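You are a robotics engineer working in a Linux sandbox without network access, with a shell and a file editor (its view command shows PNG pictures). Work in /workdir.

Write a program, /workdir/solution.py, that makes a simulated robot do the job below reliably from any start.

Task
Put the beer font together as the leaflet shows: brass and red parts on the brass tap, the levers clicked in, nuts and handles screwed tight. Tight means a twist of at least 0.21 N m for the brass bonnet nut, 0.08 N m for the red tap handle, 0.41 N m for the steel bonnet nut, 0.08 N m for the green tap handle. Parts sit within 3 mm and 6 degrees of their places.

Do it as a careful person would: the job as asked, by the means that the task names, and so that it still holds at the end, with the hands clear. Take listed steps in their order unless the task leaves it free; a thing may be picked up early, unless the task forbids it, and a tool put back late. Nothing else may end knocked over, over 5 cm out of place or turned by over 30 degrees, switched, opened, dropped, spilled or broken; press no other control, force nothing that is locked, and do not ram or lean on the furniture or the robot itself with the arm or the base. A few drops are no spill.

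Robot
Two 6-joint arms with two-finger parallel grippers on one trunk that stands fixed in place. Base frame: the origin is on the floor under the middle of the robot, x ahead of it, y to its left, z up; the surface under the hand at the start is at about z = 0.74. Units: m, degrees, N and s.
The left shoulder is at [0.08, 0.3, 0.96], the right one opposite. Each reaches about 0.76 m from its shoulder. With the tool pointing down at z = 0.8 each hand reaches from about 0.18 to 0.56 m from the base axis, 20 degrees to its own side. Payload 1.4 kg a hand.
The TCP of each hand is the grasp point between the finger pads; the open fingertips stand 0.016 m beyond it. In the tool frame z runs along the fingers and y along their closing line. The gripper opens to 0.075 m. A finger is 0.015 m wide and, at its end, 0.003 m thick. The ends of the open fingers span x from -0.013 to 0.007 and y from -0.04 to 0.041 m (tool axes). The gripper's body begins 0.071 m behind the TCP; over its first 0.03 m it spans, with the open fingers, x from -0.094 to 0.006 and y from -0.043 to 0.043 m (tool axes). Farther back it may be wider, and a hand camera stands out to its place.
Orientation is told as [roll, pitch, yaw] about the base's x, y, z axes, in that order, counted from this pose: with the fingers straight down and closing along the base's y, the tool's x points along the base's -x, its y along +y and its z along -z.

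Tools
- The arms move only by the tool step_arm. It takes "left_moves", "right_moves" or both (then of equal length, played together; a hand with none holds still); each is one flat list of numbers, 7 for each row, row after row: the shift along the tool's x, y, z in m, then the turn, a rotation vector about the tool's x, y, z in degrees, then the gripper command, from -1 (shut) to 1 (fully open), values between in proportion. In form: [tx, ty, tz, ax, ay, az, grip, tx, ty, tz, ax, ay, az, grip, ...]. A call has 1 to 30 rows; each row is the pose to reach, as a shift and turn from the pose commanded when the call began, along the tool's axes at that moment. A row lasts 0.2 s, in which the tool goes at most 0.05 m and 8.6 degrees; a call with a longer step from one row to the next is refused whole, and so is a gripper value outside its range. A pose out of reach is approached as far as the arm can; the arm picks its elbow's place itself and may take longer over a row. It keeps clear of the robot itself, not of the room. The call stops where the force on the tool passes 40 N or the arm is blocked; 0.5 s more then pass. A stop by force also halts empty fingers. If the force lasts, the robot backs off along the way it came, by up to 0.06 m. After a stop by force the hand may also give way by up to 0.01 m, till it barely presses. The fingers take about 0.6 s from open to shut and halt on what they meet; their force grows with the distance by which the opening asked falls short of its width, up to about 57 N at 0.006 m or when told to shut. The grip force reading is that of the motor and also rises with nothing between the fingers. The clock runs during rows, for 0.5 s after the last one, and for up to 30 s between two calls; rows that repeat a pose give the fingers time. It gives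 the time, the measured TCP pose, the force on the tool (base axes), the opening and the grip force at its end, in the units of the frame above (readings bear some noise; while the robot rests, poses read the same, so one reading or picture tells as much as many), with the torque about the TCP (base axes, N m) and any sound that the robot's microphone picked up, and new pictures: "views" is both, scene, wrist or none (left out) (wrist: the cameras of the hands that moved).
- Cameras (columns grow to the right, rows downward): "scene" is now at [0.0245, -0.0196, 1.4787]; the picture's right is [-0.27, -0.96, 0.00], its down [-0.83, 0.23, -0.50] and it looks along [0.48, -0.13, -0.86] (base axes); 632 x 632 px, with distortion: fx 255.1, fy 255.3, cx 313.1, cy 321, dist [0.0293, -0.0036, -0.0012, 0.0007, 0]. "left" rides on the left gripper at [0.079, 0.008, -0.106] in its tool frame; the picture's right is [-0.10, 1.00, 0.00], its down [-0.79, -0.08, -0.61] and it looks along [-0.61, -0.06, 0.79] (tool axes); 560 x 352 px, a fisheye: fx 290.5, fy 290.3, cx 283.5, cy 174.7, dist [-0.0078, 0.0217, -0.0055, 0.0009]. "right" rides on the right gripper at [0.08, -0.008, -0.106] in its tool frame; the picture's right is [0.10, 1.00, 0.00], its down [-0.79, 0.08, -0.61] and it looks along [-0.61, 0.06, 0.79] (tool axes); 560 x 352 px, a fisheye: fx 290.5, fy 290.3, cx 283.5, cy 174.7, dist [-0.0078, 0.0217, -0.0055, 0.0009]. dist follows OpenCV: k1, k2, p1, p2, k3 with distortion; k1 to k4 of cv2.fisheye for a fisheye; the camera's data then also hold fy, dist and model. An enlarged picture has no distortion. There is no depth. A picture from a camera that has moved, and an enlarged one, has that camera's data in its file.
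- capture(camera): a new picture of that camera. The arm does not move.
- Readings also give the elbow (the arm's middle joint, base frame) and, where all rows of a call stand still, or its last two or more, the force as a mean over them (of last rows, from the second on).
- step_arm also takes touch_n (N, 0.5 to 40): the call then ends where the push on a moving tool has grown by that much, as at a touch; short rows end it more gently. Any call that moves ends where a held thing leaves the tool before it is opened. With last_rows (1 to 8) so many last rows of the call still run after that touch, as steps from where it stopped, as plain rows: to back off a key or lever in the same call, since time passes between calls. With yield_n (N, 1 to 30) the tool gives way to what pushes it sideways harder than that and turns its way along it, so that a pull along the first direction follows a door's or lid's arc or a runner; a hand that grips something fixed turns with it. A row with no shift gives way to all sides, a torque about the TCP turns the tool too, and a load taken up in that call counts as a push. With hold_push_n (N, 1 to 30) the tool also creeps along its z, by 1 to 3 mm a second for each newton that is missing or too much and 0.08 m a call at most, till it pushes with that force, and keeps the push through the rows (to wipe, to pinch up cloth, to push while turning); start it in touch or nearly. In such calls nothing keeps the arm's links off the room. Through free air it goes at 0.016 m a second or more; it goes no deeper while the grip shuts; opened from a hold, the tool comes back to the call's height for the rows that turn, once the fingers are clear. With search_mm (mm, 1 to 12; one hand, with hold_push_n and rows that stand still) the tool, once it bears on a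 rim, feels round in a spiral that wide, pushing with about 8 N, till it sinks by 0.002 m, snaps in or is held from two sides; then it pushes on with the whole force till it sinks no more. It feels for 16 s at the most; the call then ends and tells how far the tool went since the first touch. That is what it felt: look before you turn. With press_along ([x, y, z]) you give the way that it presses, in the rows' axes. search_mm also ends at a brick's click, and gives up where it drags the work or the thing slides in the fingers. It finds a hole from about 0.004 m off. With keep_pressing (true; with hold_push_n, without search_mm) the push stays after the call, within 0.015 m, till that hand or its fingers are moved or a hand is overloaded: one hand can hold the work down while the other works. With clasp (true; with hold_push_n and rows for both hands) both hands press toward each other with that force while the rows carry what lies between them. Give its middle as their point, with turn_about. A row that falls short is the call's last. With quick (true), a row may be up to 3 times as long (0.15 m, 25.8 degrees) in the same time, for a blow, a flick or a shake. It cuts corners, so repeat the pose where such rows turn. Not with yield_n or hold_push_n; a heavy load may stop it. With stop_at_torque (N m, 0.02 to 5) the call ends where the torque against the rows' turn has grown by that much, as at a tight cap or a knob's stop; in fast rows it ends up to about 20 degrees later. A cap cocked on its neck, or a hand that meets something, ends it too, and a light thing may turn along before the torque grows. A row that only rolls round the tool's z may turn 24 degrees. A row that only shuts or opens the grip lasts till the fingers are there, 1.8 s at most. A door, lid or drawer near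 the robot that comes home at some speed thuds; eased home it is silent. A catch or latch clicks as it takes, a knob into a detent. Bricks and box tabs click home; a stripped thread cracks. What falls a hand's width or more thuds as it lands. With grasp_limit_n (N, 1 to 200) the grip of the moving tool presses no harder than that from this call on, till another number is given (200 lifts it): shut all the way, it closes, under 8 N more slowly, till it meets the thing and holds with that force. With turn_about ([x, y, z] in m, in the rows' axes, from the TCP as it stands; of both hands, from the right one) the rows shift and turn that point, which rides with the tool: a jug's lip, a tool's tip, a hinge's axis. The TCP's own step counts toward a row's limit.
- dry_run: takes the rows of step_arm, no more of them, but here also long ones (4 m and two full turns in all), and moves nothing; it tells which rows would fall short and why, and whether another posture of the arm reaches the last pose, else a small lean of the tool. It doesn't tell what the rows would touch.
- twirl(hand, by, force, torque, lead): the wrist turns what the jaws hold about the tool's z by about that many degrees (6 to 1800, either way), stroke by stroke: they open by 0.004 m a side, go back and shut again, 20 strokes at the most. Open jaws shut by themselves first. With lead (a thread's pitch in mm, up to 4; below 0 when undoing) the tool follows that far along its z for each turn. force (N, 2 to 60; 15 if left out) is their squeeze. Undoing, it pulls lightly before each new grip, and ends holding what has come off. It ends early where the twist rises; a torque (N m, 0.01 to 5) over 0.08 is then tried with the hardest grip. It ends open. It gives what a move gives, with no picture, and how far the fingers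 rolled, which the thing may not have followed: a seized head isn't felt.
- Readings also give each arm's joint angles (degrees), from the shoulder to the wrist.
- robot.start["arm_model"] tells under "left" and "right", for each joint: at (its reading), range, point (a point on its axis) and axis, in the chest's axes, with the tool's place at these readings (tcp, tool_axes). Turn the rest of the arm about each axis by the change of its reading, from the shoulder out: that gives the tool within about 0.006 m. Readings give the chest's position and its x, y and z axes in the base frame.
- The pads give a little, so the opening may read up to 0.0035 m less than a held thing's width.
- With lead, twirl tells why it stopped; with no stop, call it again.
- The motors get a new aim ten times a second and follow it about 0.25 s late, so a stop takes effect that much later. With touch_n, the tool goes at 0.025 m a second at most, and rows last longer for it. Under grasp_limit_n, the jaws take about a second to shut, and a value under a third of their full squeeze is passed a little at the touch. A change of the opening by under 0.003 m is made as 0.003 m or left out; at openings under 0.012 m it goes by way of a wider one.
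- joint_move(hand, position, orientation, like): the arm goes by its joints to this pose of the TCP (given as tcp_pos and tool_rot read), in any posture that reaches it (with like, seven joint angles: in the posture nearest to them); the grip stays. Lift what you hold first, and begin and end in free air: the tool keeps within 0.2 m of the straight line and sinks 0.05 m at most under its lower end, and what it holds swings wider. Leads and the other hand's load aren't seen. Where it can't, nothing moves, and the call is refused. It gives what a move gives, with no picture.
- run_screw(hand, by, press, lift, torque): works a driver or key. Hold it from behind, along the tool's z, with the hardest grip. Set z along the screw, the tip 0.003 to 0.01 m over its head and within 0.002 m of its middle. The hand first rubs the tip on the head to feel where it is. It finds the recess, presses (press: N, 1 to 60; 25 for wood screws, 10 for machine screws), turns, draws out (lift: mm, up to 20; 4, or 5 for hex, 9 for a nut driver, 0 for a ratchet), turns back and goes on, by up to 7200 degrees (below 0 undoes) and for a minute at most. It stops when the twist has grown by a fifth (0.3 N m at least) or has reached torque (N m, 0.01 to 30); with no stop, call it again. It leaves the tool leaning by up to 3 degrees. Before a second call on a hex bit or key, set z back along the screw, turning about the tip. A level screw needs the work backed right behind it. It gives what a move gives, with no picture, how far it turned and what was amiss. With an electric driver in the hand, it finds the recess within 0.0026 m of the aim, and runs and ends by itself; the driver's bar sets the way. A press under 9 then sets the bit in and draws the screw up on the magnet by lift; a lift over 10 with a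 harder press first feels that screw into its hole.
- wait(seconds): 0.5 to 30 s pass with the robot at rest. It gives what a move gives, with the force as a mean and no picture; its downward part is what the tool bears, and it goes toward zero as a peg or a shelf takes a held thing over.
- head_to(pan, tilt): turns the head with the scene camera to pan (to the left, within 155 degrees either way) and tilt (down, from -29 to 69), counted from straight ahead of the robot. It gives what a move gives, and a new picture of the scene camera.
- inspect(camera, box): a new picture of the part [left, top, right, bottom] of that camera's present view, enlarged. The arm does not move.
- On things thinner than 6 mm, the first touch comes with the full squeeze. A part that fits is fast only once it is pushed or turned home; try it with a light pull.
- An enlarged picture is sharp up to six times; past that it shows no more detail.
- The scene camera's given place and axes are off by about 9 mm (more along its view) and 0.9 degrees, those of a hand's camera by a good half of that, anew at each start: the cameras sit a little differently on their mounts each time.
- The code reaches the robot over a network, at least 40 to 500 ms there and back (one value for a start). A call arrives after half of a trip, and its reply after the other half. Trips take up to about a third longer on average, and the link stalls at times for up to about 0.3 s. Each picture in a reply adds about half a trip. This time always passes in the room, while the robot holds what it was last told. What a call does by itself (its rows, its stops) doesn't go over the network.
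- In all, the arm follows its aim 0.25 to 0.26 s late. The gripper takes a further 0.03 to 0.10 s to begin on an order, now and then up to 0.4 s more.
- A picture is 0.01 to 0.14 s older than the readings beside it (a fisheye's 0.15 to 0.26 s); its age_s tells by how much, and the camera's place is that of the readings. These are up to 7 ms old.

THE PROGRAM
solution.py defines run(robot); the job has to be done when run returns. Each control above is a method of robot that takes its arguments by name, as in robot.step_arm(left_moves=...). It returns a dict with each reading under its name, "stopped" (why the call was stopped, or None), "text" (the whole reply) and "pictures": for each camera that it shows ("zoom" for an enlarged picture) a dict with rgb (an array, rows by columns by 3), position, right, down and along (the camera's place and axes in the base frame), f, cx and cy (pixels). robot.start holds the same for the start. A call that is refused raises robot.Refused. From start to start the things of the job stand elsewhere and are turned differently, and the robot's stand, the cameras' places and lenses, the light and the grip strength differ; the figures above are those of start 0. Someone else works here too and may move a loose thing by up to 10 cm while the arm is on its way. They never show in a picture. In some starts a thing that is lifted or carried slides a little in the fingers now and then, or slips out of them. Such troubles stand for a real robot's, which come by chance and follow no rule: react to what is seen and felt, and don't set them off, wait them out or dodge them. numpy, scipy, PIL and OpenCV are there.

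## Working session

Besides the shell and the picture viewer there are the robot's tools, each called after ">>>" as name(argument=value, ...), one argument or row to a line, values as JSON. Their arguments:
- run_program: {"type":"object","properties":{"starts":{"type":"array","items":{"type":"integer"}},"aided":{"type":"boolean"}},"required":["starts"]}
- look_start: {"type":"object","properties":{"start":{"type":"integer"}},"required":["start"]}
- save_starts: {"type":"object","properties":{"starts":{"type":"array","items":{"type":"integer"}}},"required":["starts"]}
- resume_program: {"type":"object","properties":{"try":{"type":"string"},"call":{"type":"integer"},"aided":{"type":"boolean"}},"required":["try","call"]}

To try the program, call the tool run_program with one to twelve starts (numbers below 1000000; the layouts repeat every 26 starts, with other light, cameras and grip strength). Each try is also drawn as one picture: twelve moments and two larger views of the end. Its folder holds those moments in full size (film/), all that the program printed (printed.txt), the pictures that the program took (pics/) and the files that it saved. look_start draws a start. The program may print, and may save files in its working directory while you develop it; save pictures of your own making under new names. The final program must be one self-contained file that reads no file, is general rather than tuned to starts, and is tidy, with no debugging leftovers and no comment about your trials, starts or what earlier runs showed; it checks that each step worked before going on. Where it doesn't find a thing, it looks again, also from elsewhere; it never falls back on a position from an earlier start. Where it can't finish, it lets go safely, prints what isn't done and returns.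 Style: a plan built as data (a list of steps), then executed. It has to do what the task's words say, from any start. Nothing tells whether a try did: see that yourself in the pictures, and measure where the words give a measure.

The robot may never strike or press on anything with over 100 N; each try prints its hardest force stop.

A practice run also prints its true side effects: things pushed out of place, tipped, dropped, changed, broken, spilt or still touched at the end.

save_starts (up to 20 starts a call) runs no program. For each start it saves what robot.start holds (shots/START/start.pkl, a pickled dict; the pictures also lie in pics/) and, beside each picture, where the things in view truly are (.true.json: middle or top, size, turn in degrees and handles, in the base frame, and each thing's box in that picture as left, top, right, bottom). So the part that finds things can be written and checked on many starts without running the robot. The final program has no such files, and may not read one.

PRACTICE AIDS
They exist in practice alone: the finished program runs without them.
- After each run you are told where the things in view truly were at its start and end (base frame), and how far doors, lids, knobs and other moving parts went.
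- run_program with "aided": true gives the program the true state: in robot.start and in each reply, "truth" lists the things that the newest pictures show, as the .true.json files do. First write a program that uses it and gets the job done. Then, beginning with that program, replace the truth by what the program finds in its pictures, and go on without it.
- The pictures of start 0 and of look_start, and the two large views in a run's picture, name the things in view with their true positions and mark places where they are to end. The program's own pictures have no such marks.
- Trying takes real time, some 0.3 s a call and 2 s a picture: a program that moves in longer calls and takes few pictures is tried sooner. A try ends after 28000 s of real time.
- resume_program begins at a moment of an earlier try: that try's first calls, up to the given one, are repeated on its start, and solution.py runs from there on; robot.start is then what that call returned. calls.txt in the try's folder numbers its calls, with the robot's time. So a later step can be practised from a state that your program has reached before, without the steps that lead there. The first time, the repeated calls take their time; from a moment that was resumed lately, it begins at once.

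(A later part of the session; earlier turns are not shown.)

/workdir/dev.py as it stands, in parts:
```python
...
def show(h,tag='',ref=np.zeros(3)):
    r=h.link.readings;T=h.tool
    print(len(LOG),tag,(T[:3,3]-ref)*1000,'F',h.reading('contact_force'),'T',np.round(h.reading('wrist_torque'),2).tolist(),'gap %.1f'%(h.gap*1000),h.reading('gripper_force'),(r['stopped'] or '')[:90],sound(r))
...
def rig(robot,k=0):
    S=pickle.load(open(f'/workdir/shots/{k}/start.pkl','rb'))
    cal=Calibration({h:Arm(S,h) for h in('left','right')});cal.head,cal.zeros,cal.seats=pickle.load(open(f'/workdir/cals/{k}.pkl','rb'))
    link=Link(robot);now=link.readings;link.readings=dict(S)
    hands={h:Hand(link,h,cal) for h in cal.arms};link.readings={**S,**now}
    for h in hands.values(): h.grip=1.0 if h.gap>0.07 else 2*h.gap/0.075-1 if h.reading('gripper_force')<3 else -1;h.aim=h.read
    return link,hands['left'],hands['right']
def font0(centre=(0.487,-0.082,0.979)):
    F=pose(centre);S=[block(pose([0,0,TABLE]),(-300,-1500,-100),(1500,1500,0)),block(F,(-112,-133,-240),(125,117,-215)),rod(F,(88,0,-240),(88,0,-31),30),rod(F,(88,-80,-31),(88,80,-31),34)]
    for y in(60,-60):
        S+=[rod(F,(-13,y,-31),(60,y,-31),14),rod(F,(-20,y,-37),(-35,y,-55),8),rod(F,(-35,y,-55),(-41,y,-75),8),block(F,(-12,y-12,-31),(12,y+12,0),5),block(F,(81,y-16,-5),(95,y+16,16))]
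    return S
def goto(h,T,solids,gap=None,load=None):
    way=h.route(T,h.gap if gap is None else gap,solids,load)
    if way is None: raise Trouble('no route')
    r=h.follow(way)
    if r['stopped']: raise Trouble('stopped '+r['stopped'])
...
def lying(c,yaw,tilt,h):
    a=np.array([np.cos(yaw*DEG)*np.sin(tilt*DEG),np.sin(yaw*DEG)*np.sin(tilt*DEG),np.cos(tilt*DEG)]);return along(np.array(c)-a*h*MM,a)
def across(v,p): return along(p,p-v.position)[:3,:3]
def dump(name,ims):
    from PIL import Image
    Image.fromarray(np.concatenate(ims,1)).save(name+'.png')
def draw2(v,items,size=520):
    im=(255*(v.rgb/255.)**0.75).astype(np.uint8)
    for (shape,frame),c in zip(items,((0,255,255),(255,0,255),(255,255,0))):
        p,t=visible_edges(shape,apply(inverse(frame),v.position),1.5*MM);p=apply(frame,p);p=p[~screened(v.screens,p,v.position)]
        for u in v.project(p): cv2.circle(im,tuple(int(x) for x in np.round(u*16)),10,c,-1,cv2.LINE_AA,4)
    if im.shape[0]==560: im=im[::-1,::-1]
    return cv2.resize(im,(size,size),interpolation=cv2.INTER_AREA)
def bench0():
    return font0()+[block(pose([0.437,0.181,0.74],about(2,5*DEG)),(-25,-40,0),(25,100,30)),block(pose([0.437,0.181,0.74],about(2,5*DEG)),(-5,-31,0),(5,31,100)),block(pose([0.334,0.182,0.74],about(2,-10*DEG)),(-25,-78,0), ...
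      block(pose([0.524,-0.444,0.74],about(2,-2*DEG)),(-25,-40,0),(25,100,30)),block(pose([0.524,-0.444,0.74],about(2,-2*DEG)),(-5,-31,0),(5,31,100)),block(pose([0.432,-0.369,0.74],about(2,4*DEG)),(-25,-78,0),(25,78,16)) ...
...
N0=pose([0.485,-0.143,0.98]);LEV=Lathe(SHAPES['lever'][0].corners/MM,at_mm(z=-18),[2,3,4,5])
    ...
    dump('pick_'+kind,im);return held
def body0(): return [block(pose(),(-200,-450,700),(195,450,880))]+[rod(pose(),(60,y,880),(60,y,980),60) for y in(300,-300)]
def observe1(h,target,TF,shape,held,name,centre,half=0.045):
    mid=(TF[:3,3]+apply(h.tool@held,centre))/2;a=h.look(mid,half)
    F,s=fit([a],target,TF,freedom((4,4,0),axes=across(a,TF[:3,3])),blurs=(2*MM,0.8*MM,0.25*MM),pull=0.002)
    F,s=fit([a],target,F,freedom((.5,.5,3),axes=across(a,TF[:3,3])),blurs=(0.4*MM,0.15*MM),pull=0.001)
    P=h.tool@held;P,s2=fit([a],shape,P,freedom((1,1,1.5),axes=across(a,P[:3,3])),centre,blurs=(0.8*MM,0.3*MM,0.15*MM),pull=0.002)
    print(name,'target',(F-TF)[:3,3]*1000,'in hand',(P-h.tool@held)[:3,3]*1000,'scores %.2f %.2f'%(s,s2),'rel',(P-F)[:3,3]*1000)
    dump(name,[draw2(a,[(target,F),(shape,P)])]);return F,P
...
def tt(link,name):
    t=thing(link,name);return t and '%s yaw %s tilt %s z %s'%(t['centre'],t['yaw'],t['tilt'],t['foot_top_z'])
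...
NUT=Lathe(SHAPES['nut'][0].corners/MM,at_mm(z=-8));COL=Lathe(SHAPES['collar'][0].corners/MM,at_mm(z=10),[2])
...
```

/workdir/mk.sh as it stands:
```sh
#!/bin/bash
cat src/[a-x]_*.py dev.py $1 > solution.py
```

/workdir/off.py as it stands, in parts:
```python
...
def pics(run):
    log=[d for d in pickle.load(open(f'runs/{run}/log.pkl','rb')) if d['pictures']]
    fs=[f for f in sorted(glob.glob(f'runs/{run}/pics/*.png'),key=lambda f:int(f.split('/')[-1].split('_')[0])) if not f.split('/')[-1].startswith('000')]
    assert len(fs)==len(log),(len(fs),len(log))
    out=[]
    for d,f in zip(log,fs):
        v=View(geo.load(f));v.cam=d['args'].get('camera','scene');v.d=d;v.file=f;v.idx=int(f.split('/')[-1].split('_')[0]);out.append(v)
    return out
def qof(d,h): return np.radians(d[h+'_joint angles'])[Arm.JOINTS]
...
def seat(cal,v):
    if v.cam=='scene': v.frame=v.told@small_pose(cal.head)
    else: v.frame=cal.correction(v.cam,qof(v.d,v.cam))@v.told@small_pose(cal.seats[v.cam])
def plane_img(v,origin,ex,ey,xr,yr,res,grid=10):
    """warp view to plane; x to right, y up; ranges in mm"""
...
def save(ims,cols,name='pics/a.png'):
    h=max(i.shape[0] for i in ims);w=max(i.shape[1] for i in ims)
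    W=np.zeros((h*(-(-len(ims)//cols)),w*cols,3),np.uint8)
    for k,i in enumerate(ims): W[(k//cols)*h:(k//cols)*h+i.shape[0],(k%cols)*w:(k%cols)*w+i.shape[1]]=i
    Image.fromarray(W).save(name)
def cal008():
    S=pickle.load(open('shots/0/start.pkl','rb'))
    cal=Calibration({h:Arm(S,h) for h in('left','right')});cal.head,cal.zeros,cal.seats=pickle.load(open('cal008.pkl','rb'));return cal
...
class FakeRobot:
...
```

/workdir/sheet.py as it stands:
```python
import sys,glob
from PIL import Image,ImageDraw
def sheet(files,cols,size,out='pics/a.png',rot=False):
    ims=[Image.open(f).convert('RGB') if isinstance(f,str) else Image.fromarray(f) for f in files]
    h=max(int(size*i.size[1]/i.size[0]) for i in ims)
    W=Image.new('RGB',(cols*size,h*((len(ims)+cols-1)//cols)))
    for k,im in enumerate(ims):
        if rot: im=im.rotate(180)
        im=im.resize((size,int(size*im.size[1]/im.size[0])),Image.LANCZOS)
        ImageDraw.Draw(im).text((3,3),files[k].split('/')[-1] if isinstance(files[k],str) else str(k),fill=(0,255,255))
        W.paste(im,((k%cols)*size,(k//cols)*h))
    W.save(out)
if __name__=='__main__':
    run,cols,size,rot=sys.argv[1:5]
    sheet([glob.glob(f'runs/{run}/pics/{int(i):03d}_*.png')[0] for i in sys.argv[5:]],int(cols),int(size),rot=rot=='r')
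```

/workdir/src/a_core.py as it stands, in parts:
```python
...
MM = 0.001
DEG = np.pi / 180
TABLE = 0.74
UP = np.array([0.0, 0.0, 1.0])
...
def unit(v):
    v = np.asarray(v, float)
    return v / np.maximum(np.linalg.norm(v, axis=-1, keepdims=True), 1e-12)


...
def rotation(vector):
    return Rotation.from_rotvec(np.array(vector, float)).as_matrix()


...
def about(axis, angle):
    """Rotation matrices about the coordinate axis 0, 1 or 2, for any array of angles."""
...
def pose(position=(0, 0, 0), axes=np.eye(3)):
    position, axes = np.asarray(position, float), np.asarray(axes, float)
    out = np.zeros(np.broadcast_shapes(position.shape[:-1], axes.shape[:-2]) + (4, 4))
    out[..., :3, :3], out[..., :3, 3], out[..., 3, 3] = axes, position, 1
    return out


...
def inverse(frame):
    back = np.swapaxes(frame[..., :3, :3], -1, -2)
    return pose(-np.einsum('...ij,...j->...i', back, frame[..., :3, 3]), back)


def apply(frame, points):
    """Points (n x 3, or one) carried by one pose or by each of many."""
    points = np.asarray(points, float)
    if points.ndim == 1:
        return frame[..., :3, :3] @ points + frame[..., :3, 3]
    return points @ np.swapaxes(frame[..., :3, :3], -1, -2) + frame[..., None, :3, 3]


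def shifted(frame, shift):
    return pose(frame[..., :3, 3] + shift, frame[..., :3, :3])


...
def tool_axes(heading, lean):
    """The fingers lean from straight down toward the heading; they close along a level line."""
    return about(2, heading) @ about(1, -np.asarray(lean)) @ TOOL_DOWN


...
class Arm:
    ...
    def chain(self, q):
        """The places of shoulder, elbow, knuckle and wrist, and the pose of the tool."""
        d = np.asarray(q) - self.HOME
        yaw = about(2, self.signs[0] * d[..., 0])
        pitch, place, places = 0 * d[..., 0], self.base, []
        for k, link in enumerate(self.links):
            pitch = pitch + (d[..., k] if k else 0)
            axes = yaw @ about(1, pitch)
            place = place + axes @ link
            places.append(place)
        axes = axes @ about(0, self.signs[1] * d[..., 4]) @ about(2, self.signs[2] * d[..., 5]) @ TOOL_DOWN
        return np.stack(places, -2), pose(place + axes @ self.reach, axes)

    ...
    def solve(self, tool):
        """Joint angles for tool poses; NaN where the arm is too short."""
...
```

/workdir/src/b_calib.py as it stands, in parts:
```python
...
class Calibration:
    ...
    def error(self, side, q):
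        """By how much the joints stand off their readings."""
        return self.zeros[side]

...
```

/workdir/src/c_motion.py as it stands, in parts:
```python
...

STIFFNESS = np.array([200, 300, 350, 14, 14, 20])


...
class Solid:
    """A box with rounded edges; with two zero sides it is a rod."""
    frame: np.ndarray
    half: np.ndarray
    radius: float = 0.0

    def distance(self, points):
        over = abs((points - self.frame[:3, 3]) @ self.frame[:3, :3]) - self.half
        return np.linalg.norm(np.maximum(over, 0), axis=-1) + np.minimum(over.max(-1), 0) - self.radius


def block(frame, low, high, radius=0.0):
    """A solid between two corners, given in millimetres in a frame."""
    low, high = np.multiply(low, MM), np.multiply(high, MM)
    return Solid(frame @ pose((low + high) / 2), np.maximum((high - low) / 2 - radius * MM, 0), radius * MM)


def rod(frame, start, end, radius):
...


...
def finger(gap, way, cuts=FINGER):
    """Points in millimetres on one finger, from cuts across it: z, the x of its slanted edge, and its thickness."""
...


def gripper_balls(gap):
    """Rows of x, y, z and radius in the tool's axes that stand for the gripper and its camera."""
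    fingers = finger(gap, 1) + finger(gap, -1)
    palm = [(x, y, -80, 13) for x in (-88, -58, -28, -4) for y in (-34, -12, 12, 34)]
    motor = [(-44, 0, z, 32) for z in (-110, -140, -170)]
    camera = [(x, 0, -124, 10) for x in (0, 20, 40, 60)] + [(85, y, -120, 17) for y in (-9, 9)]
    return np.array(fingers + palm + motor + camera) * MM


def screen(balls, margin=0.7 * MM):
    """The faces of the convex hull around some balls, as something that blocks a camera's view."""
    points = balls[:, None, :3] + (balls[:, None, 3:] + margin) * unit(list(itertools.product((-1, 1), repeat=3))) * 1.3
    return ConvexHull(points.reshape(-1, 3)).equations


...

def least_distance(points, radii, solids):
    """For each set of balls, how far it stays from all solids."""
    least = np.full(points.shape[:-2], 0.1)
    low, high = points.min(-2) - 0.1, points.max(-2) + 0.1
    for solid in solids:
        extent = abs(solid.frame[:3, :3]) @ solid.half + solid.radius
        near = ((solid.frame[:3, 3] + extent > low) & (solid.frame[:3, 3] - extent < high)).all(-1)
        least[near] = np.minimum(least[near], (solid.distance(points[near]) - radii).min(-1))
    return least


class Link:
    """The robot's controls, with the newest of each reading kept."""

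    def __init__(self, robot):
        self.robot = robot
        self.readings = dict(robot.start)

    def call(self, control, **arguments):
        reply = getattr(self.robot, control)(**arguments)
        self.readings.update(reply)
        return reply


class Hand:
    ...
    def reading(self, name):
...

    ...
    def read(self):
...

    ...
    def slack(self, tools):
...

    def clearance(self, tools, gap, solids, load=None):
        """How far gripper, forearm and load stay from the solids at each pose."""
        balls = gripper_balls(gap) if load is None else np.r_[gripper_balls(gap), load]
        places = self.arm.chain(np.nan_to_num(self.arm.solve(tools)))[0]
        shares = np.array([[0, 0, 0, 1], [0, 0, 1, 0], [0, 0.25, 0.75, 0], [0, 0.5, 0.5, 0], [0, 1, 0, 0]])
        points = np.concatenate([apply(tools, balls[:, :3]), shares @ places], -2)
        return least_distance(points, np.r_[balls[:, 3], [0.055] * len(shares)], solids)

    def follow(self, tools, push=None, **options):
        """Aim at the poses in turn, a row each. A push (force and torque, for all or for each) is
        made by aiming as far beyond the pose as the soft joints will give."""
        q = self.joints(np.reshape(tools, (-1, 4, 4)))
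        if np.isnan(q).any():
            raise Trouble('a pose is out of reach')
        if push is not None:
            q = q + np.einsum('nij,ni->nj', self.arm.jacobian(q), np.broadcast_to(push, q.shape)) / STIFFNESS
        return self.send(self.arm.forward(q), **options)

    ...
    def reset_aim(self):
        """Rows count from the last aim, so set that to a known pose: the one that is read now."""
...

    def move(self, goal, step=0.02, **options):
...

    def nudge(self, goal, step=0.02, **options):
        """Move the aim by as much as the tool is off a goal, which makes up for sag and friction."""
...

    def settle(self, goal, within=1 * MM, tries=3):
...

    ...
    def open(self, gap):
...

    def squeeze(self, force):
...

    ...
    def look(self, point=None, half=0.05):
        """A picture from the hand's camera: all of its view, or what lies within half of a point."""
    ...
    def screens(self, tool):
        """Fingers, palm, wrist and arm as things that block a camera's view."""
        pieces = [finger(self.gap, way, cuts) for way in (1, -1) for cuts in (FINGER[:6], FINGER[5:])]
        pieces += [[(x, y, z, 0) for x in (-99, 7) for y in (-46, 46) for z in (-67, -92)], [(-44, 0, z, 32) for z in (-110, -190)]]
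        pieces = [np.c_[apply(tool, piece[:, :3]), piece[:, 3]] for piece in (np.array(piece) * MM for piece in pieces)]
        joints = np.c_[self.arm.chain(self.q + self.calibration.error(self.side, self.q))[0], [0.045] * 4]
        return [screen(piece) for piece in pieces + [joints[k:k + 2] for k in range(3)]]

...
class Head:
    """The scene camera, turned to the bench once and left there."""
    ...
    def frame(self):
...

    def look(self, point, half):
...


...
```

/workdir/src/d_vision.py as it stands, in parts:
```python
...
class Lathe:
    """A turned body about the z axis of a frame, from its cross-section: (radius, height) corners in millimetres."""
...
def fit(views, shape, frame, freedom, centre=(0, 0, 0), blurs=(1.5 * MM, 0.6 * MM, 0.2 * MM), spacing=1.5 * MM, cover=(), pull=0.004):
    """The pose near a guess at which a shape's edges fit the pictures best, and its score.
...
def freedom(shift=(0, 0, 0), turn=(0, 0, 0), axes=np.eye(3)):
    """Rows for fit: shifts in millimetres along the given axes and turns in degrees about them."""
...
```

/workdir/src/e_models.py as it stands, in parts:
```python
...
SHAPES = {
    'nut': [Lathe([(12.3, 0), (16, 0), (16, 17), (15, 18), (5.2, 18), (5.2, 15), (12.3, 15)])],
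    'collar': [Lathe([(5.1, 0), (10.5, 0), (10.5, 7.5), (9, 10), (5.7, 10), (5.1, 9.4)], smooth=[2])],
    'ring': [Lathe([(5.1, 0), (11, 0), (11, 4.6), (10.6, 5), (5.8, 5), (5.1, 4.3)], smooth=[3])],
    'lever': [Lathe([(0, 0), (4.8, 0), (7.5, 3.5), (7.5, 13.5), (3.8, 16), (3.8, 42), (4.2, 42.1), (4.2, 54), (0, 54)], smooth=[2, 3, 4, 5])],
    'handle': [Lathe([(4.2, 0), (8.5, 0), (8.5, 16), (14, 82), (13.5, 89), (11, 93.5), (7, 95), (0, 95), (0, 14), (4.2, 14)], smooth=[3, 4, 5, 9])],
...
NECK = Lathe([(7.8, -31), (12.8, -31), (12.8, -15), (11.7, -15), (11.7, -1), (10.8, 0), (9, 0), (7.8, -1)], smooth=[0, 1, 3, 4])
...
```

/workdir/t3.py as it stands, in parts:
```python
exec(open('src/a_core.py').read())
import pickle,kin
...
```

>>> resume_program(
  try="020_start0",
  call=233,
  aided=true,
)

```text
start 0: the program ran to its end; ended at 350 s after 33 calls; force stops 0; side effects: none; picture: runs/022_start0/film.png
truly, at the start (base frame, m): white bearing ring middle [0.328, 0.184, 0.767], turned 79.0 degrees; brass collar middle [0.313, 0.025, 0.745], turned 40.0 degrees; red beer badge middle [0.432, 0.171, 0.797], turned -86.0 degrees; white bearing ring middle [0.42, -0.368, 0.767], turned 93.0 degrees; steel collar middle [0.272, -0.469, 0.745], turned -36.0 degrees; green beer badge middle [0.509, -0.449, 0.797], turned -93.0 degrees; brass tap lever middle [0.538, 0.062, 0.746], turned 10.0 degrees; brass bonnet nut middle [0.346, 0.3, 0.749], turned -43.0 degrees; red tap handle middle [0.535, 0.22, 0.752], turned 13.0 degrees; steel tap lever middle [0.326, -0.475, 0.746], turned -112.0 degrees; steel bonnet nut middle [0.305, -0.027, 0.749], turned -13.0 degrees; green tap handle middle [0.355, -0.199, 0.752], turned -176.0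 degrees; steel parts holder middle [0.42, -0.373, 0.757], turned -87.0 degrees; red badge holder middle [0.43, 0.2, 0.755], turned -86.0 degrees; brass parts holder middle [0.327, 0.179, 0.757], turned -101.0 degrees; green badge holder middle [0.511, -0.419, 0.755], turned -93.0 degrees
truly, at the end (base frame, m): white bearing ring middle [0.328, 0.184, 0.767], turned 79.0 degrees; brass collar middle [0.313, 0.025, 0.745], turned 40.0 degrees; red beer badge middle [0.432, 0.171, 0.797], turned -86.0 degrees; steel collar middle [0.478, -0.152, 0.991], turned 78.0 degrees; green beer badge middle [0.509, -0.449, 0.797], turned -93.0 degrees; brass tap lever middle [0.538, 0.062, 0.746], turned 10.0 degrees; brass bonnet nut middle [0.346, 0.3, 0.749], turned -43.0 degrees; red tap handle middle [0.535, 0.22, 0.752], turned 13.0 degrees; steel tap lever middle [0.478, -0.152, 0.985], turned -125.0 degrees; steel bonnet nut middle [0.478, -0.152, 0.977], turned -25.0 degrees; green tap handle middle [0.355, -0.199, 0.752], turned -176.0 degrees; steel parts holder middle [0.42, -0.373, 0.757], turned -87.0 degrees; brass parts holder middle [0.327, 0.179, 0.757], turned -101.0 degrees; red badge holder middle [0.43, 0.2, 0.755], turned -86.0 degrees; green badge holder middle [0.511, -0.419, 0.755], turned -93.0 degrees; leaflet middle [0.624, -0.435, 0.888], turned -90.0 degrees
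1.6999999999999886 
(0.22, -0.1, 0.8, 0, 0) 47 every row is in reach
(0.25, -0.1, 0.77, 0, 0) 51 every row is in reach
(0.27, -0.1, 0.77, 0, 0) 54 every row is in reach
(0.29, -0.1, 0.77, 0, 0) 52 every row is in reach
(0.24, -0.1, 0.77, 90, 0) 49 every row is in reach
(0.22, -0.1, 0.77, 90, 0) 46 every row is in reach
(0.2, -0.1, 0.77, 90, 0) 44 right hand would fall short: row 1 (row 1: the arm would meet the robot's body; short by 0.022 m and 11.0 degrees; no clear posture reaches the last pose from here; it does with the tool turned by [0.
(0.3, -0.1, 0.75, 0, 45) 26 right hand would fall short: row 1 (row 1: the arm would meet the robot's body; short by 0.063 m and 16.0 degrees; no clear posture reaches the last pose from here; it does with the tool turned by [-1
(0.33, -0.1, 0.75, 0, 45) 30 every row is in reach
(0.36, -0.1, 0.75, 0, 45) 34 every row is in reach
(0.39, -0.1, 0.75, 0, 45) 39 every row is in reach
```

```bash
cd /workdir; cat > t10.py <<'E'
from off import *
V=pics('022_start0');cal=cal008()
for v in V: seat(cal,v)
print([(v.idx,v.cam) for v in V])
A=cal.arms['right'];ims=[]
def grid(v,q,which):
    q=q+cal.error('right',q);pl,T=A.chain(q);d=q-A.HOME;ax=about(2,A.signs[0]*d[0])@about(1,d[1]+d[2]+d[3])
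    im=plane_img(v,pl[3],ax[:,0],ax[:,2] if which==0 else ax[:,1],(-130,130),(-170,130) if which==0 else (-150,150),0.55,20)
    return im
ims=[grid(V[2],qof(V[2].d,'right'),0),grid(V[5],qof(V[5].d,'right'),0)]
ims+=[cv2.resize(V[k].rgb,(472,472)) for k in(3,6,9)]+[cv2.resize(V[4].rgb[::-1,::-1],(472,297))]
save(ims,3)
E
python3 t10.py
```

```text
Traceback (most recent call last):
  File "/workdir/t10.py", line 2, in <module>
    V=pics('022_start0');cal=cal008()
  File "/workdir/off.py", line 11, in pics
    assert len(fs)==len(log),(len(fs),len(log))
           ^^^^^^^^^^^^^^^^^
AssertionError: (12, 11)
```

View /workdir/pics/a.png

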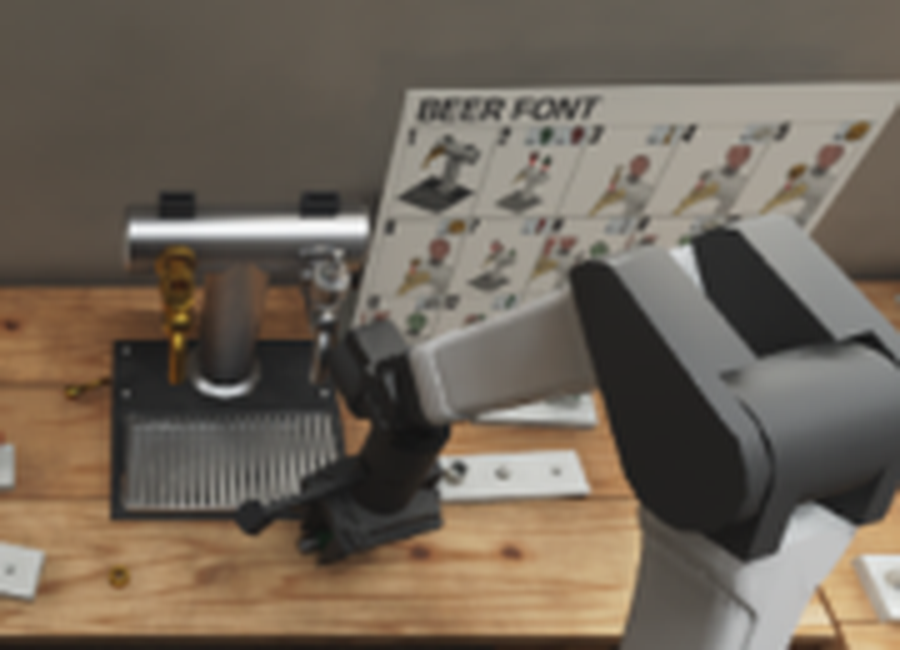

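```bash
cd /workdir; sed -i 's/^    assert len(fs)==len(log).*/    fs=fs[len(fs)-len(log):]/' off.py; python3 t10.py
```

```text
[(283, 'scene'), (290, 'left'), (291, 'left'), (292, 'scene'), (295, 'left'), (296, 'left'), (297, 'scene'), (301, 'left'), (302, 'left'), (303, 'scene'), (304, 'scene')]
```

View /workdir/pics/a.png

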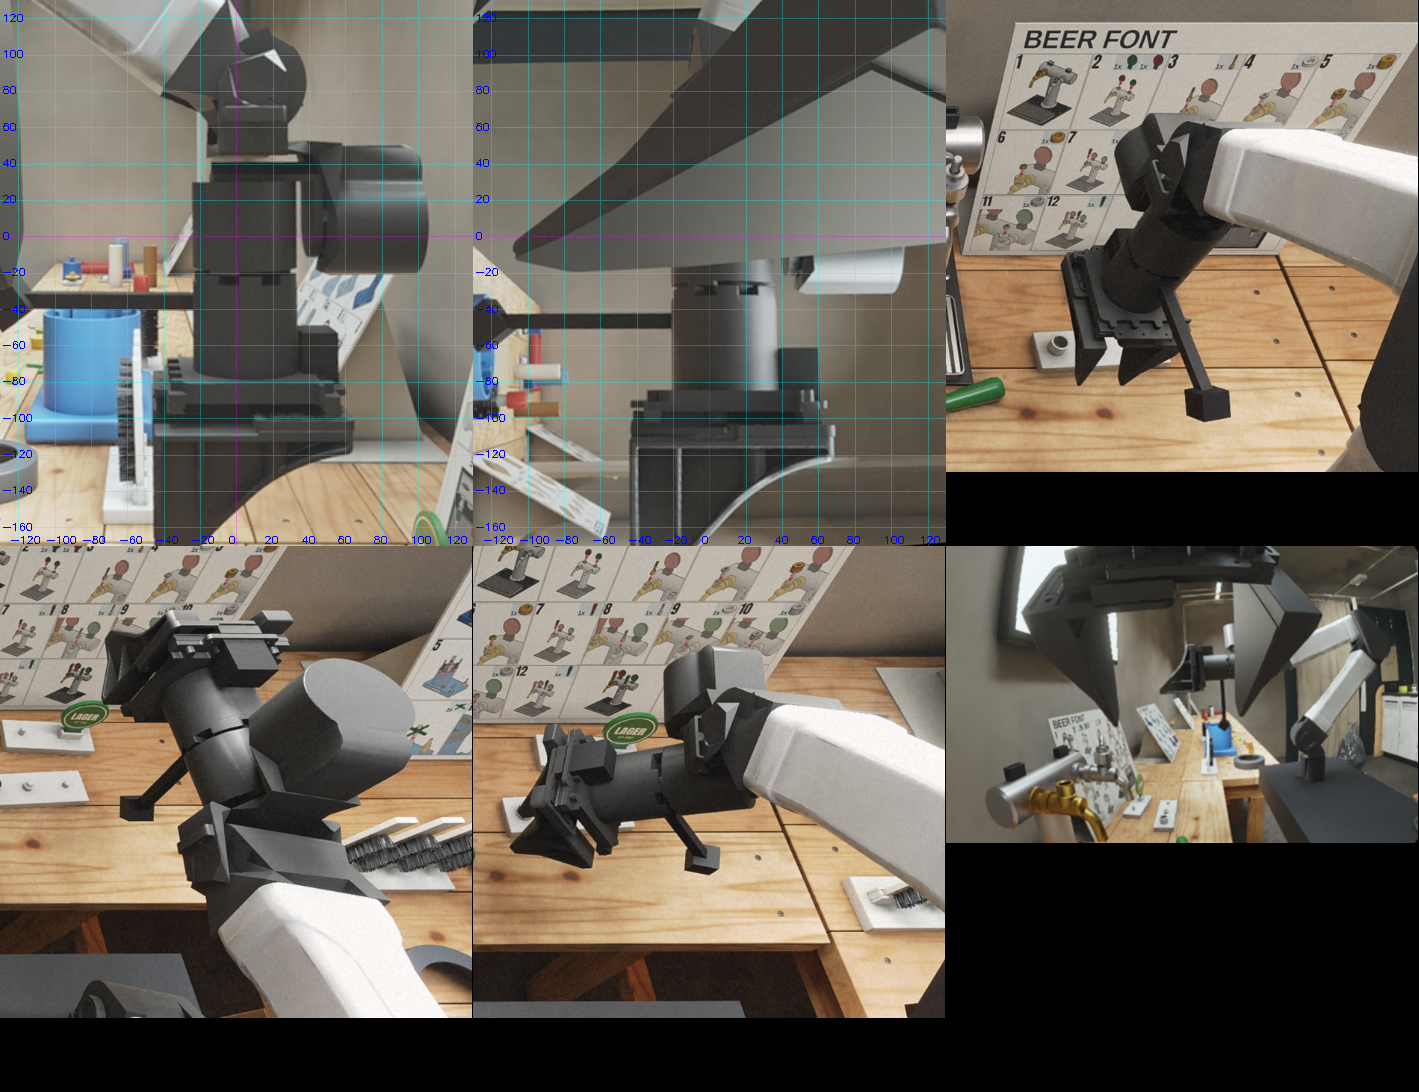

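```bash
cd /workdir; python3 - <<'E'
s=open('src/a_core.py').read()
s=s.replace('''        """The places of shoulder, elbow, knuckle and wrist, and the pose of the tool."""''','''        """The poses of the four links, at shoulder, elbow, knuckle and wrist, and the pose of the tool."""''')
s=s.replace('''pitch, place, places = 0 * d[..., 0], self.base, []''','''pitch, place, links = 0 * d[..., 0], self.base, []''')
s=s.replace('''            places.append(place)
''','''            links.append(pose(place, axes))
''')
s=s.replace("return np.stack(places, -2), pose(place + axes @ self.reach, axes)","return links, pose(place + axes @ self.reach, axes)")
open('src/a_core.py','w').write(s)
s=open('src/c_motion.py').read()
a=s.index('def gripper_balls');b=s.index('def screen(')
s=s[:a]+'''def finger_balls(gap):
    return np.array(finger(gap, 1) + finger(gap, -1)) * MM


# Rows of x, y, z and radius, with a margin, in the axes of the tool and of the arm's links.
HAND_BALLS = MM * np.array([(x, y, -80, 18) for x in (-88, -58, -28, -4) for y in (-34, -12, 12, 34)]
                           + [(-44, 0, z, 38) for z in (-110, -140, -175)] + [(-88, 0, -110, 22)]
                           + [(x, 0, -124, 14) for x in (0, 20, 40, 60)] + [(85, y, -120, 21) for y in (-9, 9)])
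LINK_BALLS = {1: MM * np.array([(0, 0, z, 48) for z in range(-240, 1, 48)]),
              2: MM * np.array([(x, 0, 0, 44) for x in range(-240, 1, 40)]),
              3: MM * np.array([(50, 0, 0, 42), (72, 0, 0, 49), (20, 0, 45, 34)])}


'''+s[b:]
a=s.index('def least_distance');b=s.index('class Link')
s=s[:a]+'''def least_distance(frames, balls, solids):
    """How far some balls that ride on a frame stay from all solids and above the bench, for each of many frames."""
    points = apply(frames, balls[:, :3])
    least = np.minimum(FAR, 4 * (points[..., 2] - balls[:, 3] - TABLE).min(-1) + 8 * MM)
    low, high = (points - balls[:, 3:]).min(-2) - FAR, (points + balls[:, 3:]).max(-2) + FAR
    for solid in solids:
        near = ((solid.frame[:3, 3] + solid.extent > low) & (solid.frame[:3, 3] - solid.extent < high)).all(-1)
        if near.any():
            least[near] = np.minimum(least[near], (solid.distance(points[near]) - balls[:, 3]).min(-1))
    return least


'''+s[b:]
s=s.replace('''    radius: float = 0.0

''','''    radius: float = 0.0

    def __post_init__(self):
        self.extent = abs(self.frame[:3, :3]) @ self.half + self.radius

''')
s=s.replace("STIFFNESS = np.array([200, 300, 350, 14, 14, 20])","STIFFNESS = np.array([200, 300, 350, 14, 14, 20])\nFAR = 0.03")
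a=s.index('    def clearance(');b=s.index('    def follow(')
s=s[:a]+'''    def clearance(self, tools, gap, solids, load=None):
        """How far fingers, hand, arm and load stay from the solids, and the hand from its own arm, at each pose."""
        links = self.arm.chain(np.nan_to_num(self.arm.solve(tools)))[0]
        riders = [(tools, finger_balls(gap)), (tools, HAND_BALLS), (links[2], LINK_BALLS[2]), (links[3], LINK_BALLS[3])]
        least = [least_distance(*rider, solids) for rider in riders + ([] if load is None else [(tools, load)])]
        own = rod(np.eye(4), (0, 0, -330), (0, 0, -60), 50).distance(apply(inverse(links[1]) @ tools, HAND_BALLS[:, :3]))
        return np.min(least + [(own - HAND_BALLS[:, 3]).min(-1)], 0)

    def solids(self):
        """This arm as something for the other one to keep clear of."""
        links, tool = self.arm.chain(self.arm.solve(self.tool))
        return [rod(links[1], (0, 0, -330), (0, 0, 0), 60), rod(links[2], (-245, 0, 0), (0, 0, 0), 55),
                rod(links[3], (0, 0, 0), (75, 0, 0), 55), block(tool, (-110, -65, -210), (110, 65, 25))]

'''+s[b:]
s=s.replace("joints = np.c_[self.arm.chain(self.q + self.calibration.error(self.side, self.q))[0], [0.045] * 4]","joints = np.array([[*link[:3, 3], 0.045] for link in self.arm.chain(self.arm.solve(tool))[0]])")
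open('src/c_motion.py','w').write(s)
s=open('dev.py').read()
s=s.replace("S=[block(pose([0,0,TABLE]),(-300,-1500,-100),(1500,1500,0)),","S=[")
s=s.replace("def body0(): return [block(pose(),(-200,-450,700),(195,450,880))]+[rod(pose(),(60,y,880),(60,y,980),60) for y in(300,-300)]","def body0(): return [block(pose(),(-200,-440,700),(160,440,875))]")
s=s.replace("h.aim=h.read\n","h.aim=h.read\n    for h in hands.values():\n        if h.grip>-1 and hasattr(robot,'joint_move'): h.reset_aim()\n")
s+='''
def grip_of(h_mm,L,pad,psi=0):
    A=about(0,psi*DEG)@tool_axes(0,L*DEG);return inverse(pose(np.array([0,0,h_mm*MM])-A@np.multiply(pad,MM),A))
def rate(h,T,gap,S,lift=0.03):
    sl=np.minimum(h.slack(T),h.slack(shifted(T,UP*lift)));ok=sl>3*DEG;c=np.full(len(T),-1.)
    if ok.any(): c[ok]=np.minimum(h.clearance(T[ok],gap,S),h.clearance(shifted(T[ok],UP*lift),gap,S))
    return np.minimum(sl/(15*DEG),c/0.012)
'''
open('dev.py','w').write(s)
E
cat > t10.py <<'E'
from off import *
link,L,R=rig(FakeRobot());S=bench0()+body0()+[rod(N0,(0,0,0),(0,0,34),5)]
P=lying([0.365,-0.197,0.752],-72,87,47.5)
for h in(L,R):
  for hh,w in((11,17),(40,21),(60,24.5)):
    o=''
    for Ls in(60,70,80,90,100,110,120):
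        held=grip_of(hh,Ls,(0,0,11));a=np.arange(0,360,5)*DEG;T=P@pose(axes=about(2,a))@inverse(held);t=time.time();r=rate(h,T,w*MM+0.012,S)
        T2=shifted(N0,UP*0.022)@pose(axes=about(2,a))@inverse(held);r2=rate(h,T2,w*MM+0.012,S[:-1],0.02)
        o+=' L%d %.1f/%.1f'%(Ls,r.max(),r2.max())
    print(h.side,hh,o)
print(time.time()-t)
B=pose([0.524,-0.444,0.756],about(2,-3*DEG));K=pose(N0[:3,3]+[0.086,0,0.004]);S2=[s for s in S if not(abs(s.frame[0,3]-0.524)<0.01 and s.frame[2,3]>0.78)]
for Ls in range(20,90,10):
    H=np.array([grip_of(52,Ls,(0,0,3),psi) for psi in range(-45,46,15)])
    print(Ls,rate(R,B@inverse(H),0.075,S2).round(1),rate(R,K@inverse(H),0.075,S2,0.02).round(1))
E
python3 t10.py
```

```text
left 11  L60 -83.3/2.2 L70 -83.3/2.2 L80 -83.3/2.2 L90 -83.3/2.3 L100 0.1/1.6 L110 0.2/0.4 L120 0.2/-83.3
left 40  L60 -83.3/2.4 L70 -83.3/2.5 L80 -83.3/2.5 L90 -83.3/2.5 L100 -83.3/1.9 L110 -0.6/0.7 L120 -0.5/-83.3
left 60  L60 -83.3/2.0 L70 -83.3/2.5 L80 -83.3/2.5 L90 -83.3/2.5 L100 -83.3/2.2 L110 -0.7/1.0 L120 -0.8/-83.3
right 11  L60 -0.3/2.2 L70 -0.2/2.2 L80 0.0/2.3 L90 0.1/2.3 L100 0.1/0.8 L110 0.2/-83.3 L120 0.2/-83.3
right 40  L60 -0.7/2.5 L70 -0.6/2.5 L80 -0.5/2.5 L90 -0.5/2.5 L100 -0.5/1.4 L110 -0.6/-83.3 L120 -0.5/-83.3
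right 60  L60 -0.8/2.5 L70 -0.6/2.5 L80 -0.5/2.5 L90 -0.5/2.5 L100 -0.7/1.8 L110 -0.7/0.2 L120 -0.8/-83.3
0.006222248077392578
20 [-0.   0.5  1.1  1.9  1.1  0.5 -0. ] [-83.3 -83.3 -83.3 -83.3 -83.3 -83.3 -83.3]
30 [-0.   0.5  1.1  1.9  1.1  0.5 -0. ] [-83.3 -83.3 -83.3 -83.3 -83.3   1.    0.3]
40 [-0.   0.5  1.2  2.   1.2  0.5 -0. ] [-83.3 -83.3 -83.3   1.    2.    1.2   0.3]
50 [0.  0.5 1.2 2.  1.2 0.5 0. ] [0.3 1.1 2.  2.5 2.1 1.2 0.4]
60 [0.1 0.6 1.3 2.1 1.3 0.6 0.1] [0.4 1.2 2.1 2.5 2.2 1.3 0.5]
70 [0.2 0.7 1.1 1.1 1.1 0.7 0.2] [0.5 1.3 2.2 2.5 2.3 1.5 0.6]
80 [-83.3  -3.2  -4.5  -4.4  -4.5  -3.2  -0.5] [0.7 1.2 1.  1.  1.  1.2 0.8]
```

```bash
cd /workdir; python3 - <<'E'
s=open('dev.py').read()
s=s.replace("block(F,(-112,-133,-240),(125,117,-215))","block(F,(-110,-133,-240),(125,117,-232)),block(F,(-100,-120,-240),(25,105,-215))")
open('dev.py','w').write(s)
E
cat > e8.py <<'E'
def main(robot):
    link,L,R=rig(robot);S=bench0()+body0();h=R;head=Head(link,L.calibration);sh=SHAPES['handle']
    h.move(h.tool@pose([0,0,-0.03]))
    S.append(rod(N0,(0,0,0),(0,0,34),5))
    P=lying([0.365,-0.197,0.752],-73,87,47.5);held=grip_of(11,95,(0,0,11));a=np.arange(0,360,5)*DEG
    def best(P):
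        T=P@pose(axes=about(2,a))@inverse(held);r=rate(h,T,0.029,S);print('rate %.2f'%r.max());return T[r.argmax()]
    G=best(P);h.open(0.03);goto(h,shifted(G,UP*0.03),S);h.settle(shifted(G,UP*0.03));link.call('wait',seconds=0.5)
    v=h.look(apply(P,[0,0,0.03]),0.06);P,s=fit([v],sh,P,freedom((3,3,0),(0,0,4)),(0,0,0.0475),blurs=(2*MM,1*MM,0.5*MM,0.2*MM));im=[draw2(v,[(sh,P)])]
    G=best(P);h.settle(shifted(G,UP*0.02));h.nudge(G,0.008);h.settle(G,0.6*MM);h.squeeze(40);show(h,'grip',G[:3,3]);held=inverse(h.tool)@P
    h.move(shifted(h.tool,UP*0.04),0.008);link.call('wait',seconds=0.5)
    P=h.tool@held;v=h.look(apply(P,[0,0,0.03]),0.06);P1,s=fit([v],sh,P,freedom((2,1,2),(1,3,1),axes=h.tool[:3,:3]),(0,0,0.012));im+=[draw2(v,[(sh,P1)])];dump('pick',im)
    held=inverse(h.tool)@P1;print(np.round(held,4).tolist(),s,tt(link,'green tap handle'))
    A=tool_axes(60*DEG,90*DEG);Pw=A@held[:3,:3];ax=np.cross(Pw[:,2],UP);Pw=rotation(unit(ax)*np.arcsin(np.linalg.norm(ax)))@Pw
    T=pose(N0[:3,3]+[0.002,-0.004,0.036+0.006],Pw)@inverse(held)
    goto(h,shifted(T,UP*0.015),S+[rod(N0,(0,0,0),(0,0,34),12)],load=np.c_[apply(held,[[0,0,z] for z in(0.01,0.03,0.05,0.07,0.085)]),[0.014]*5]);h.settle(T);show(h,'over',N0[:3,3]);link.call('wait',seconds=0.5)
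    for k in range(3):
        F,P=observe1(h,[NECK,NUT,LEV,COL],N0,sh,held,f'obs{k}',(0,0,0.005));print(tt(link,'green tap handle'))
        h.nudge(shifted(h.tool,F[:3,3]+[0,0,0.039]-P[:3,3]));link.call('wait',seconds=0.5)
    T=h.tool
    for dz in(4,8,12,16):
        h.move(shifted(T,-UP*dz*MM),0.003);show(h,'down %d'%dz,T[:3,3]);print(tt(link,'green tap handle'))
        if h.reading('contact_force')[2]>3: break
E
./mk.sh e8.py
```

```text
(no output)
```

>>> resume_program(
  try="020_start0",
  call=233,
  aided=true,
)

```text
start 0: the program ran to its end; ended at 368 s after 35 calls; force stops 0; side effects: bf steel handle is still touched; picture: runs/023_start0/film.png
truly, at the start (base frame, m): white bearing ring middle [0.328, 0.184, 0.767], turned 79.0 degrees; brass collar middle [0.313, 0.025, 0.745], turned 40.0 degrees; red beer badge middle [0.432, 0.171, 0.797], turned -86.0 degrees; white bearing ring middle [0.42, -0.368, 0.767], turned 93.0 degrees; steel collar middle [0.272, -0.469, 0.745], turned -36.0 degrees; green beer badge middle [0.509, -0.449, 0.797], turned -93.0 degrees; brass tap lever middle [0.538, 0.062, 0.746], turned 10.0 degrees; brass bonnet nut middle [0.346, 0.3, 0.749], turned -43.0 degrees; red tap handle middle [0.535, 0.22, 0.752], turned 13.0 degrees; steel tap lever middle [0.326, -0.475, 0.746], turned -112.0 degrees; steel bonnet nut middle [0.305, -0.027, 0.749], turned -13.0 degrees; green tap handle middle [0.355, -0.199, 0.752], turned -176.0 degrees; steel parts holder middle [0.42, -0.373, 0.757], turned -87.0 degrees; red badge holder middle [0.43, 0.2, 0.755], turned -86.0 degrees; brass parts holder middle [0.327, 0.179, 0.757], turned -101.0 degrees; green badge holder middle [0.511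, -0.419, 0.755], turned -93.0 degrees
truly, at the end (base frame, m): white bearing ring middle [0.328, 0.184, 0.767], turned 79.0 degrees; brass collar middle [0.313, 0.025, 0.745], turned 40.0 degrees; red beer badge middle [0.432, 0.171, 0.797], turned -86.0 degrees; steel collar middle [0.478, -0.152, 0.991], turned 78.0 degrees; brass tap lever middle [0.538, 0.062, 0.746], turned 10.0 degrees; brass bonnet nut middle [0.346, 0.3, 0.749], turned -43.0 degrees; red tap handle middle [0.535, 0.22, 0.752], turned 13.0 degrees; steel tap lever middle [0.478, -0.152, 0.985], turned -125.0 degrees; steel bonnet nut middle [0.478, -0.152, 0.977], turned -25.0 degrees; green tap handle middle [0.479, -0.147, 1.06], turned -128.0 degrees; folded teal t-shirt middle [0.207, 0.601, 0.79], turned -90.0 degrees; folded teal t-shirt middle [0.206, 0.596, 0.77], turned -89.0 degrees; folded teal t-shirt middle [0.211, 0.602, 0.75], turned -91.0 degrees; steel parts holder middle [0.42, -0.373, 0.757], turned -87.0 degrees; leaflet middle [0.624, -0.435, 0.888], turned -90.0 degrees; green badge holder middle [0.511, -0.419, 0.755], turned -93.0 degrees
rate 0.48
rate 0.52
14 grip [-0.1 -0.1 -0.5] F [ 0.4  0.1 -0.4] T [-0.01, 0.0, -0.01] gap 19.0 34.3  
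[[0.0943, 0.0202, -0.9953, 0.0111], [-0.2726, 0.9621, -0.0063, 0.0014], [0.9575, 0.272, 0.0963, 0.0076], [0.0, 0.0, 0.0, 1.0]] 0.2919357986646045 [0.352, -0.199, 0.791] yaw 177.0 tilt 87 z [0.773, 0.809]
22 over [ -0.7 -11.8  51.5] F [-1.3  0.9 -0.6] T [0.0, 0.0, -0.02] gap 19.0 34.5  
obs0 target [ 1.5 -5.4 -4.2] in hand [-1.8 -6.4 -5.6] scores 0.37 0.28 rel [-0.9 -4.6 39.8]
[0.481, -0.151, 1.067] yaw -129.0 tilt 1 z [1.019, 1.115]
obs1 target [ 1.4 -4.7 -3.8] in hand [-0.5 -5.1 -3.8] scores 0.38 0.26 rel [-0.2  0.9 41. ]
[0.48, -0.146, 1.067] yaw -128.0 tilt 0 z [1.019, 1.114]
obs2 target [ 1.8 -5.6 -4.1] in hand [-0.  -4.8 -3.4] scores 0.39 0.31 rel [ 0.3  1.3 40.4]
[0.48, -0.146, 1.066] yaw -128.0 tilt 0 z [1.018, 1.113]
33 down 4 [-0.4  0.4 -4.6] F [-0.3  0.3  1.6] T [0.01, -0.01, 0.02] gap 19.0 34.3  
[0.481, -0.147, 1.06] yaw -129.0 tilt 1 z [1.012, 1.107]
34 down 8 [-0.3  0.  -5. ] F [-1.1  1.   1.9] T [-0.01, 0.05, -0.02] gap 19.0 34.5  
[0.48, -0.147, 1.06] yaw -128.0 tilt 1 z [1.012, 1.107]
35 down 12 [-0.3  0.3 -5.6] F [-0.9  0.2  3.3] T [0.0, 0.04, -0.01] gap 19.0 34.0  
[0.479, -0.147, 1.06] yaw -128.0 tilt 2 z [1.012, 1.108]
```

```bash
cd /workdir/runs/023_start0; python3 -c "
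from PIL import Image
W=Image.new('RGB',(1380,460));W.paste(Image.open('pick.png').resize((920,460)),(0,0));W.paste(Image.open('obs2.png').resize((460,460)),(920,0));W.save('/workdir/pics/a.png')"; grep -n inspect calls.txt | tail -3
```

```text
257:257 356.3 s inspect
260:260 358.9 s inspect
263:263 361.6 s inspect
```

View /workdir/pics/a.png

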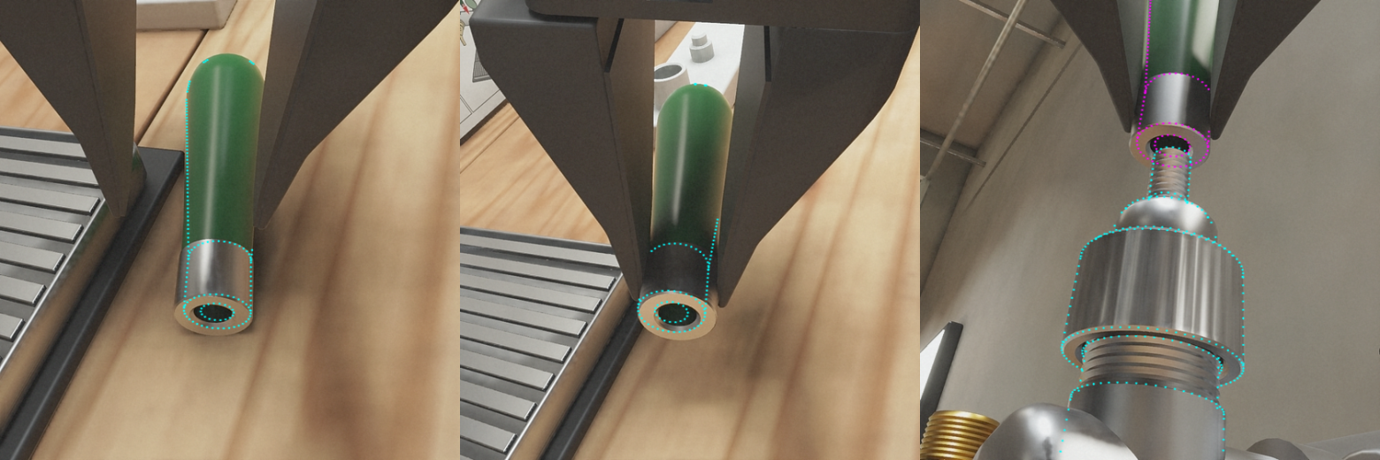

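```bash
cd /workdir; cat > t10.py <<'E'
from off import *
cal=cal008()
def load(run):
    V=pics(run)
    for v in V: seat(cal,v)
    return V
H=[Lathe([(5,0),(10,0),(10,16),(14,82),(13.5,89),(11,93.5),(7,95),(0,95),(0,14),(5,14)],smooth=[3,4,5,9])]
v=load('021_start0')[2];print(v.idx)
P,s=fit([v],H,lying([0.365,-0.197,0.752],-73,87,47.5),freedom((3,3,0),(0,0,4)),(0,0,0.0475),blurs=(2*MM,1*MM,0.5*MM,0.2*MM));print(s,P[:3,2])
def side(v,P,zr,rr,res,g=2):
    a=P[:3,2];e=unit(np.cross(a,v.position-P[:3,3]));return plane_img(v,P[:3,3],a,e,zr,(-rr,rr),res,g)
ims=[side(v,P,(-8,102),18,0.085,5)]
V=load('023_start0');v=V[-2];F,s=fit([v],[NECK,NUT,LEV],N0,freedom((4,4,3),axes=across(v,N0[:3,3])),blurs=(2*MM,0.8*MM,0.25*MM,0.15*MM));print(s)
def up(v,P,zr,rr,res,g=2):
    a=P[:3,2];e=unit(np.cross(a,v.position-P[:3,3]));return plane_img(v,P[:3,3],e,a,(-rr,rr),zr,res,g)
r2=[up(v,F,(-22,44),20,0.1,5)]
V=load('020_start0');print([(v.idx,v.cam) for v in V]);v=V[-1];F,s=fit([v],[NECK,NUT,LEV],N0,freedom((4,4,3),axes=across(v,N0[:3,3])),blurs=(2*MM,0.8*MM,0.25*MM,0.15*MM));print(s)
r2+=[up(v,F,(-22,44),20,0.1,5)]
v=V[-2];F,s=fit([v],[NECK,NUT,LEV],N0,freedom((4,4,3),axes=across(v,N0[:3,3])),blurs=(2*MM,0.8*MM,0.25*MM,0.15*MM));print(s)
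r2+=[up(v,F,(-14,52),20,0.1,5)]
r2=np.concatenate(r2,1);W=np.zeros((ims[0].shape[0]+660,1300,3),np.uint8);W[:ims[0].shape[0],:ims[0].shape[1]]=ims[0];W[-660:,:r2.shape[1]]=r2;save([W],1)
E
python3 t10.py
```

```text
287
0.4753354459544294 [ 0.28 -0.96  0.05]
0.35688144939258715
[(239, 'right'), (244, 'right'), (250, 'right'), (258, 'right'), (263, 'right'), (266, 'right'), (269, 'right'), (279, 'right')]
0.29724569774399195
0.3985444318845722
```

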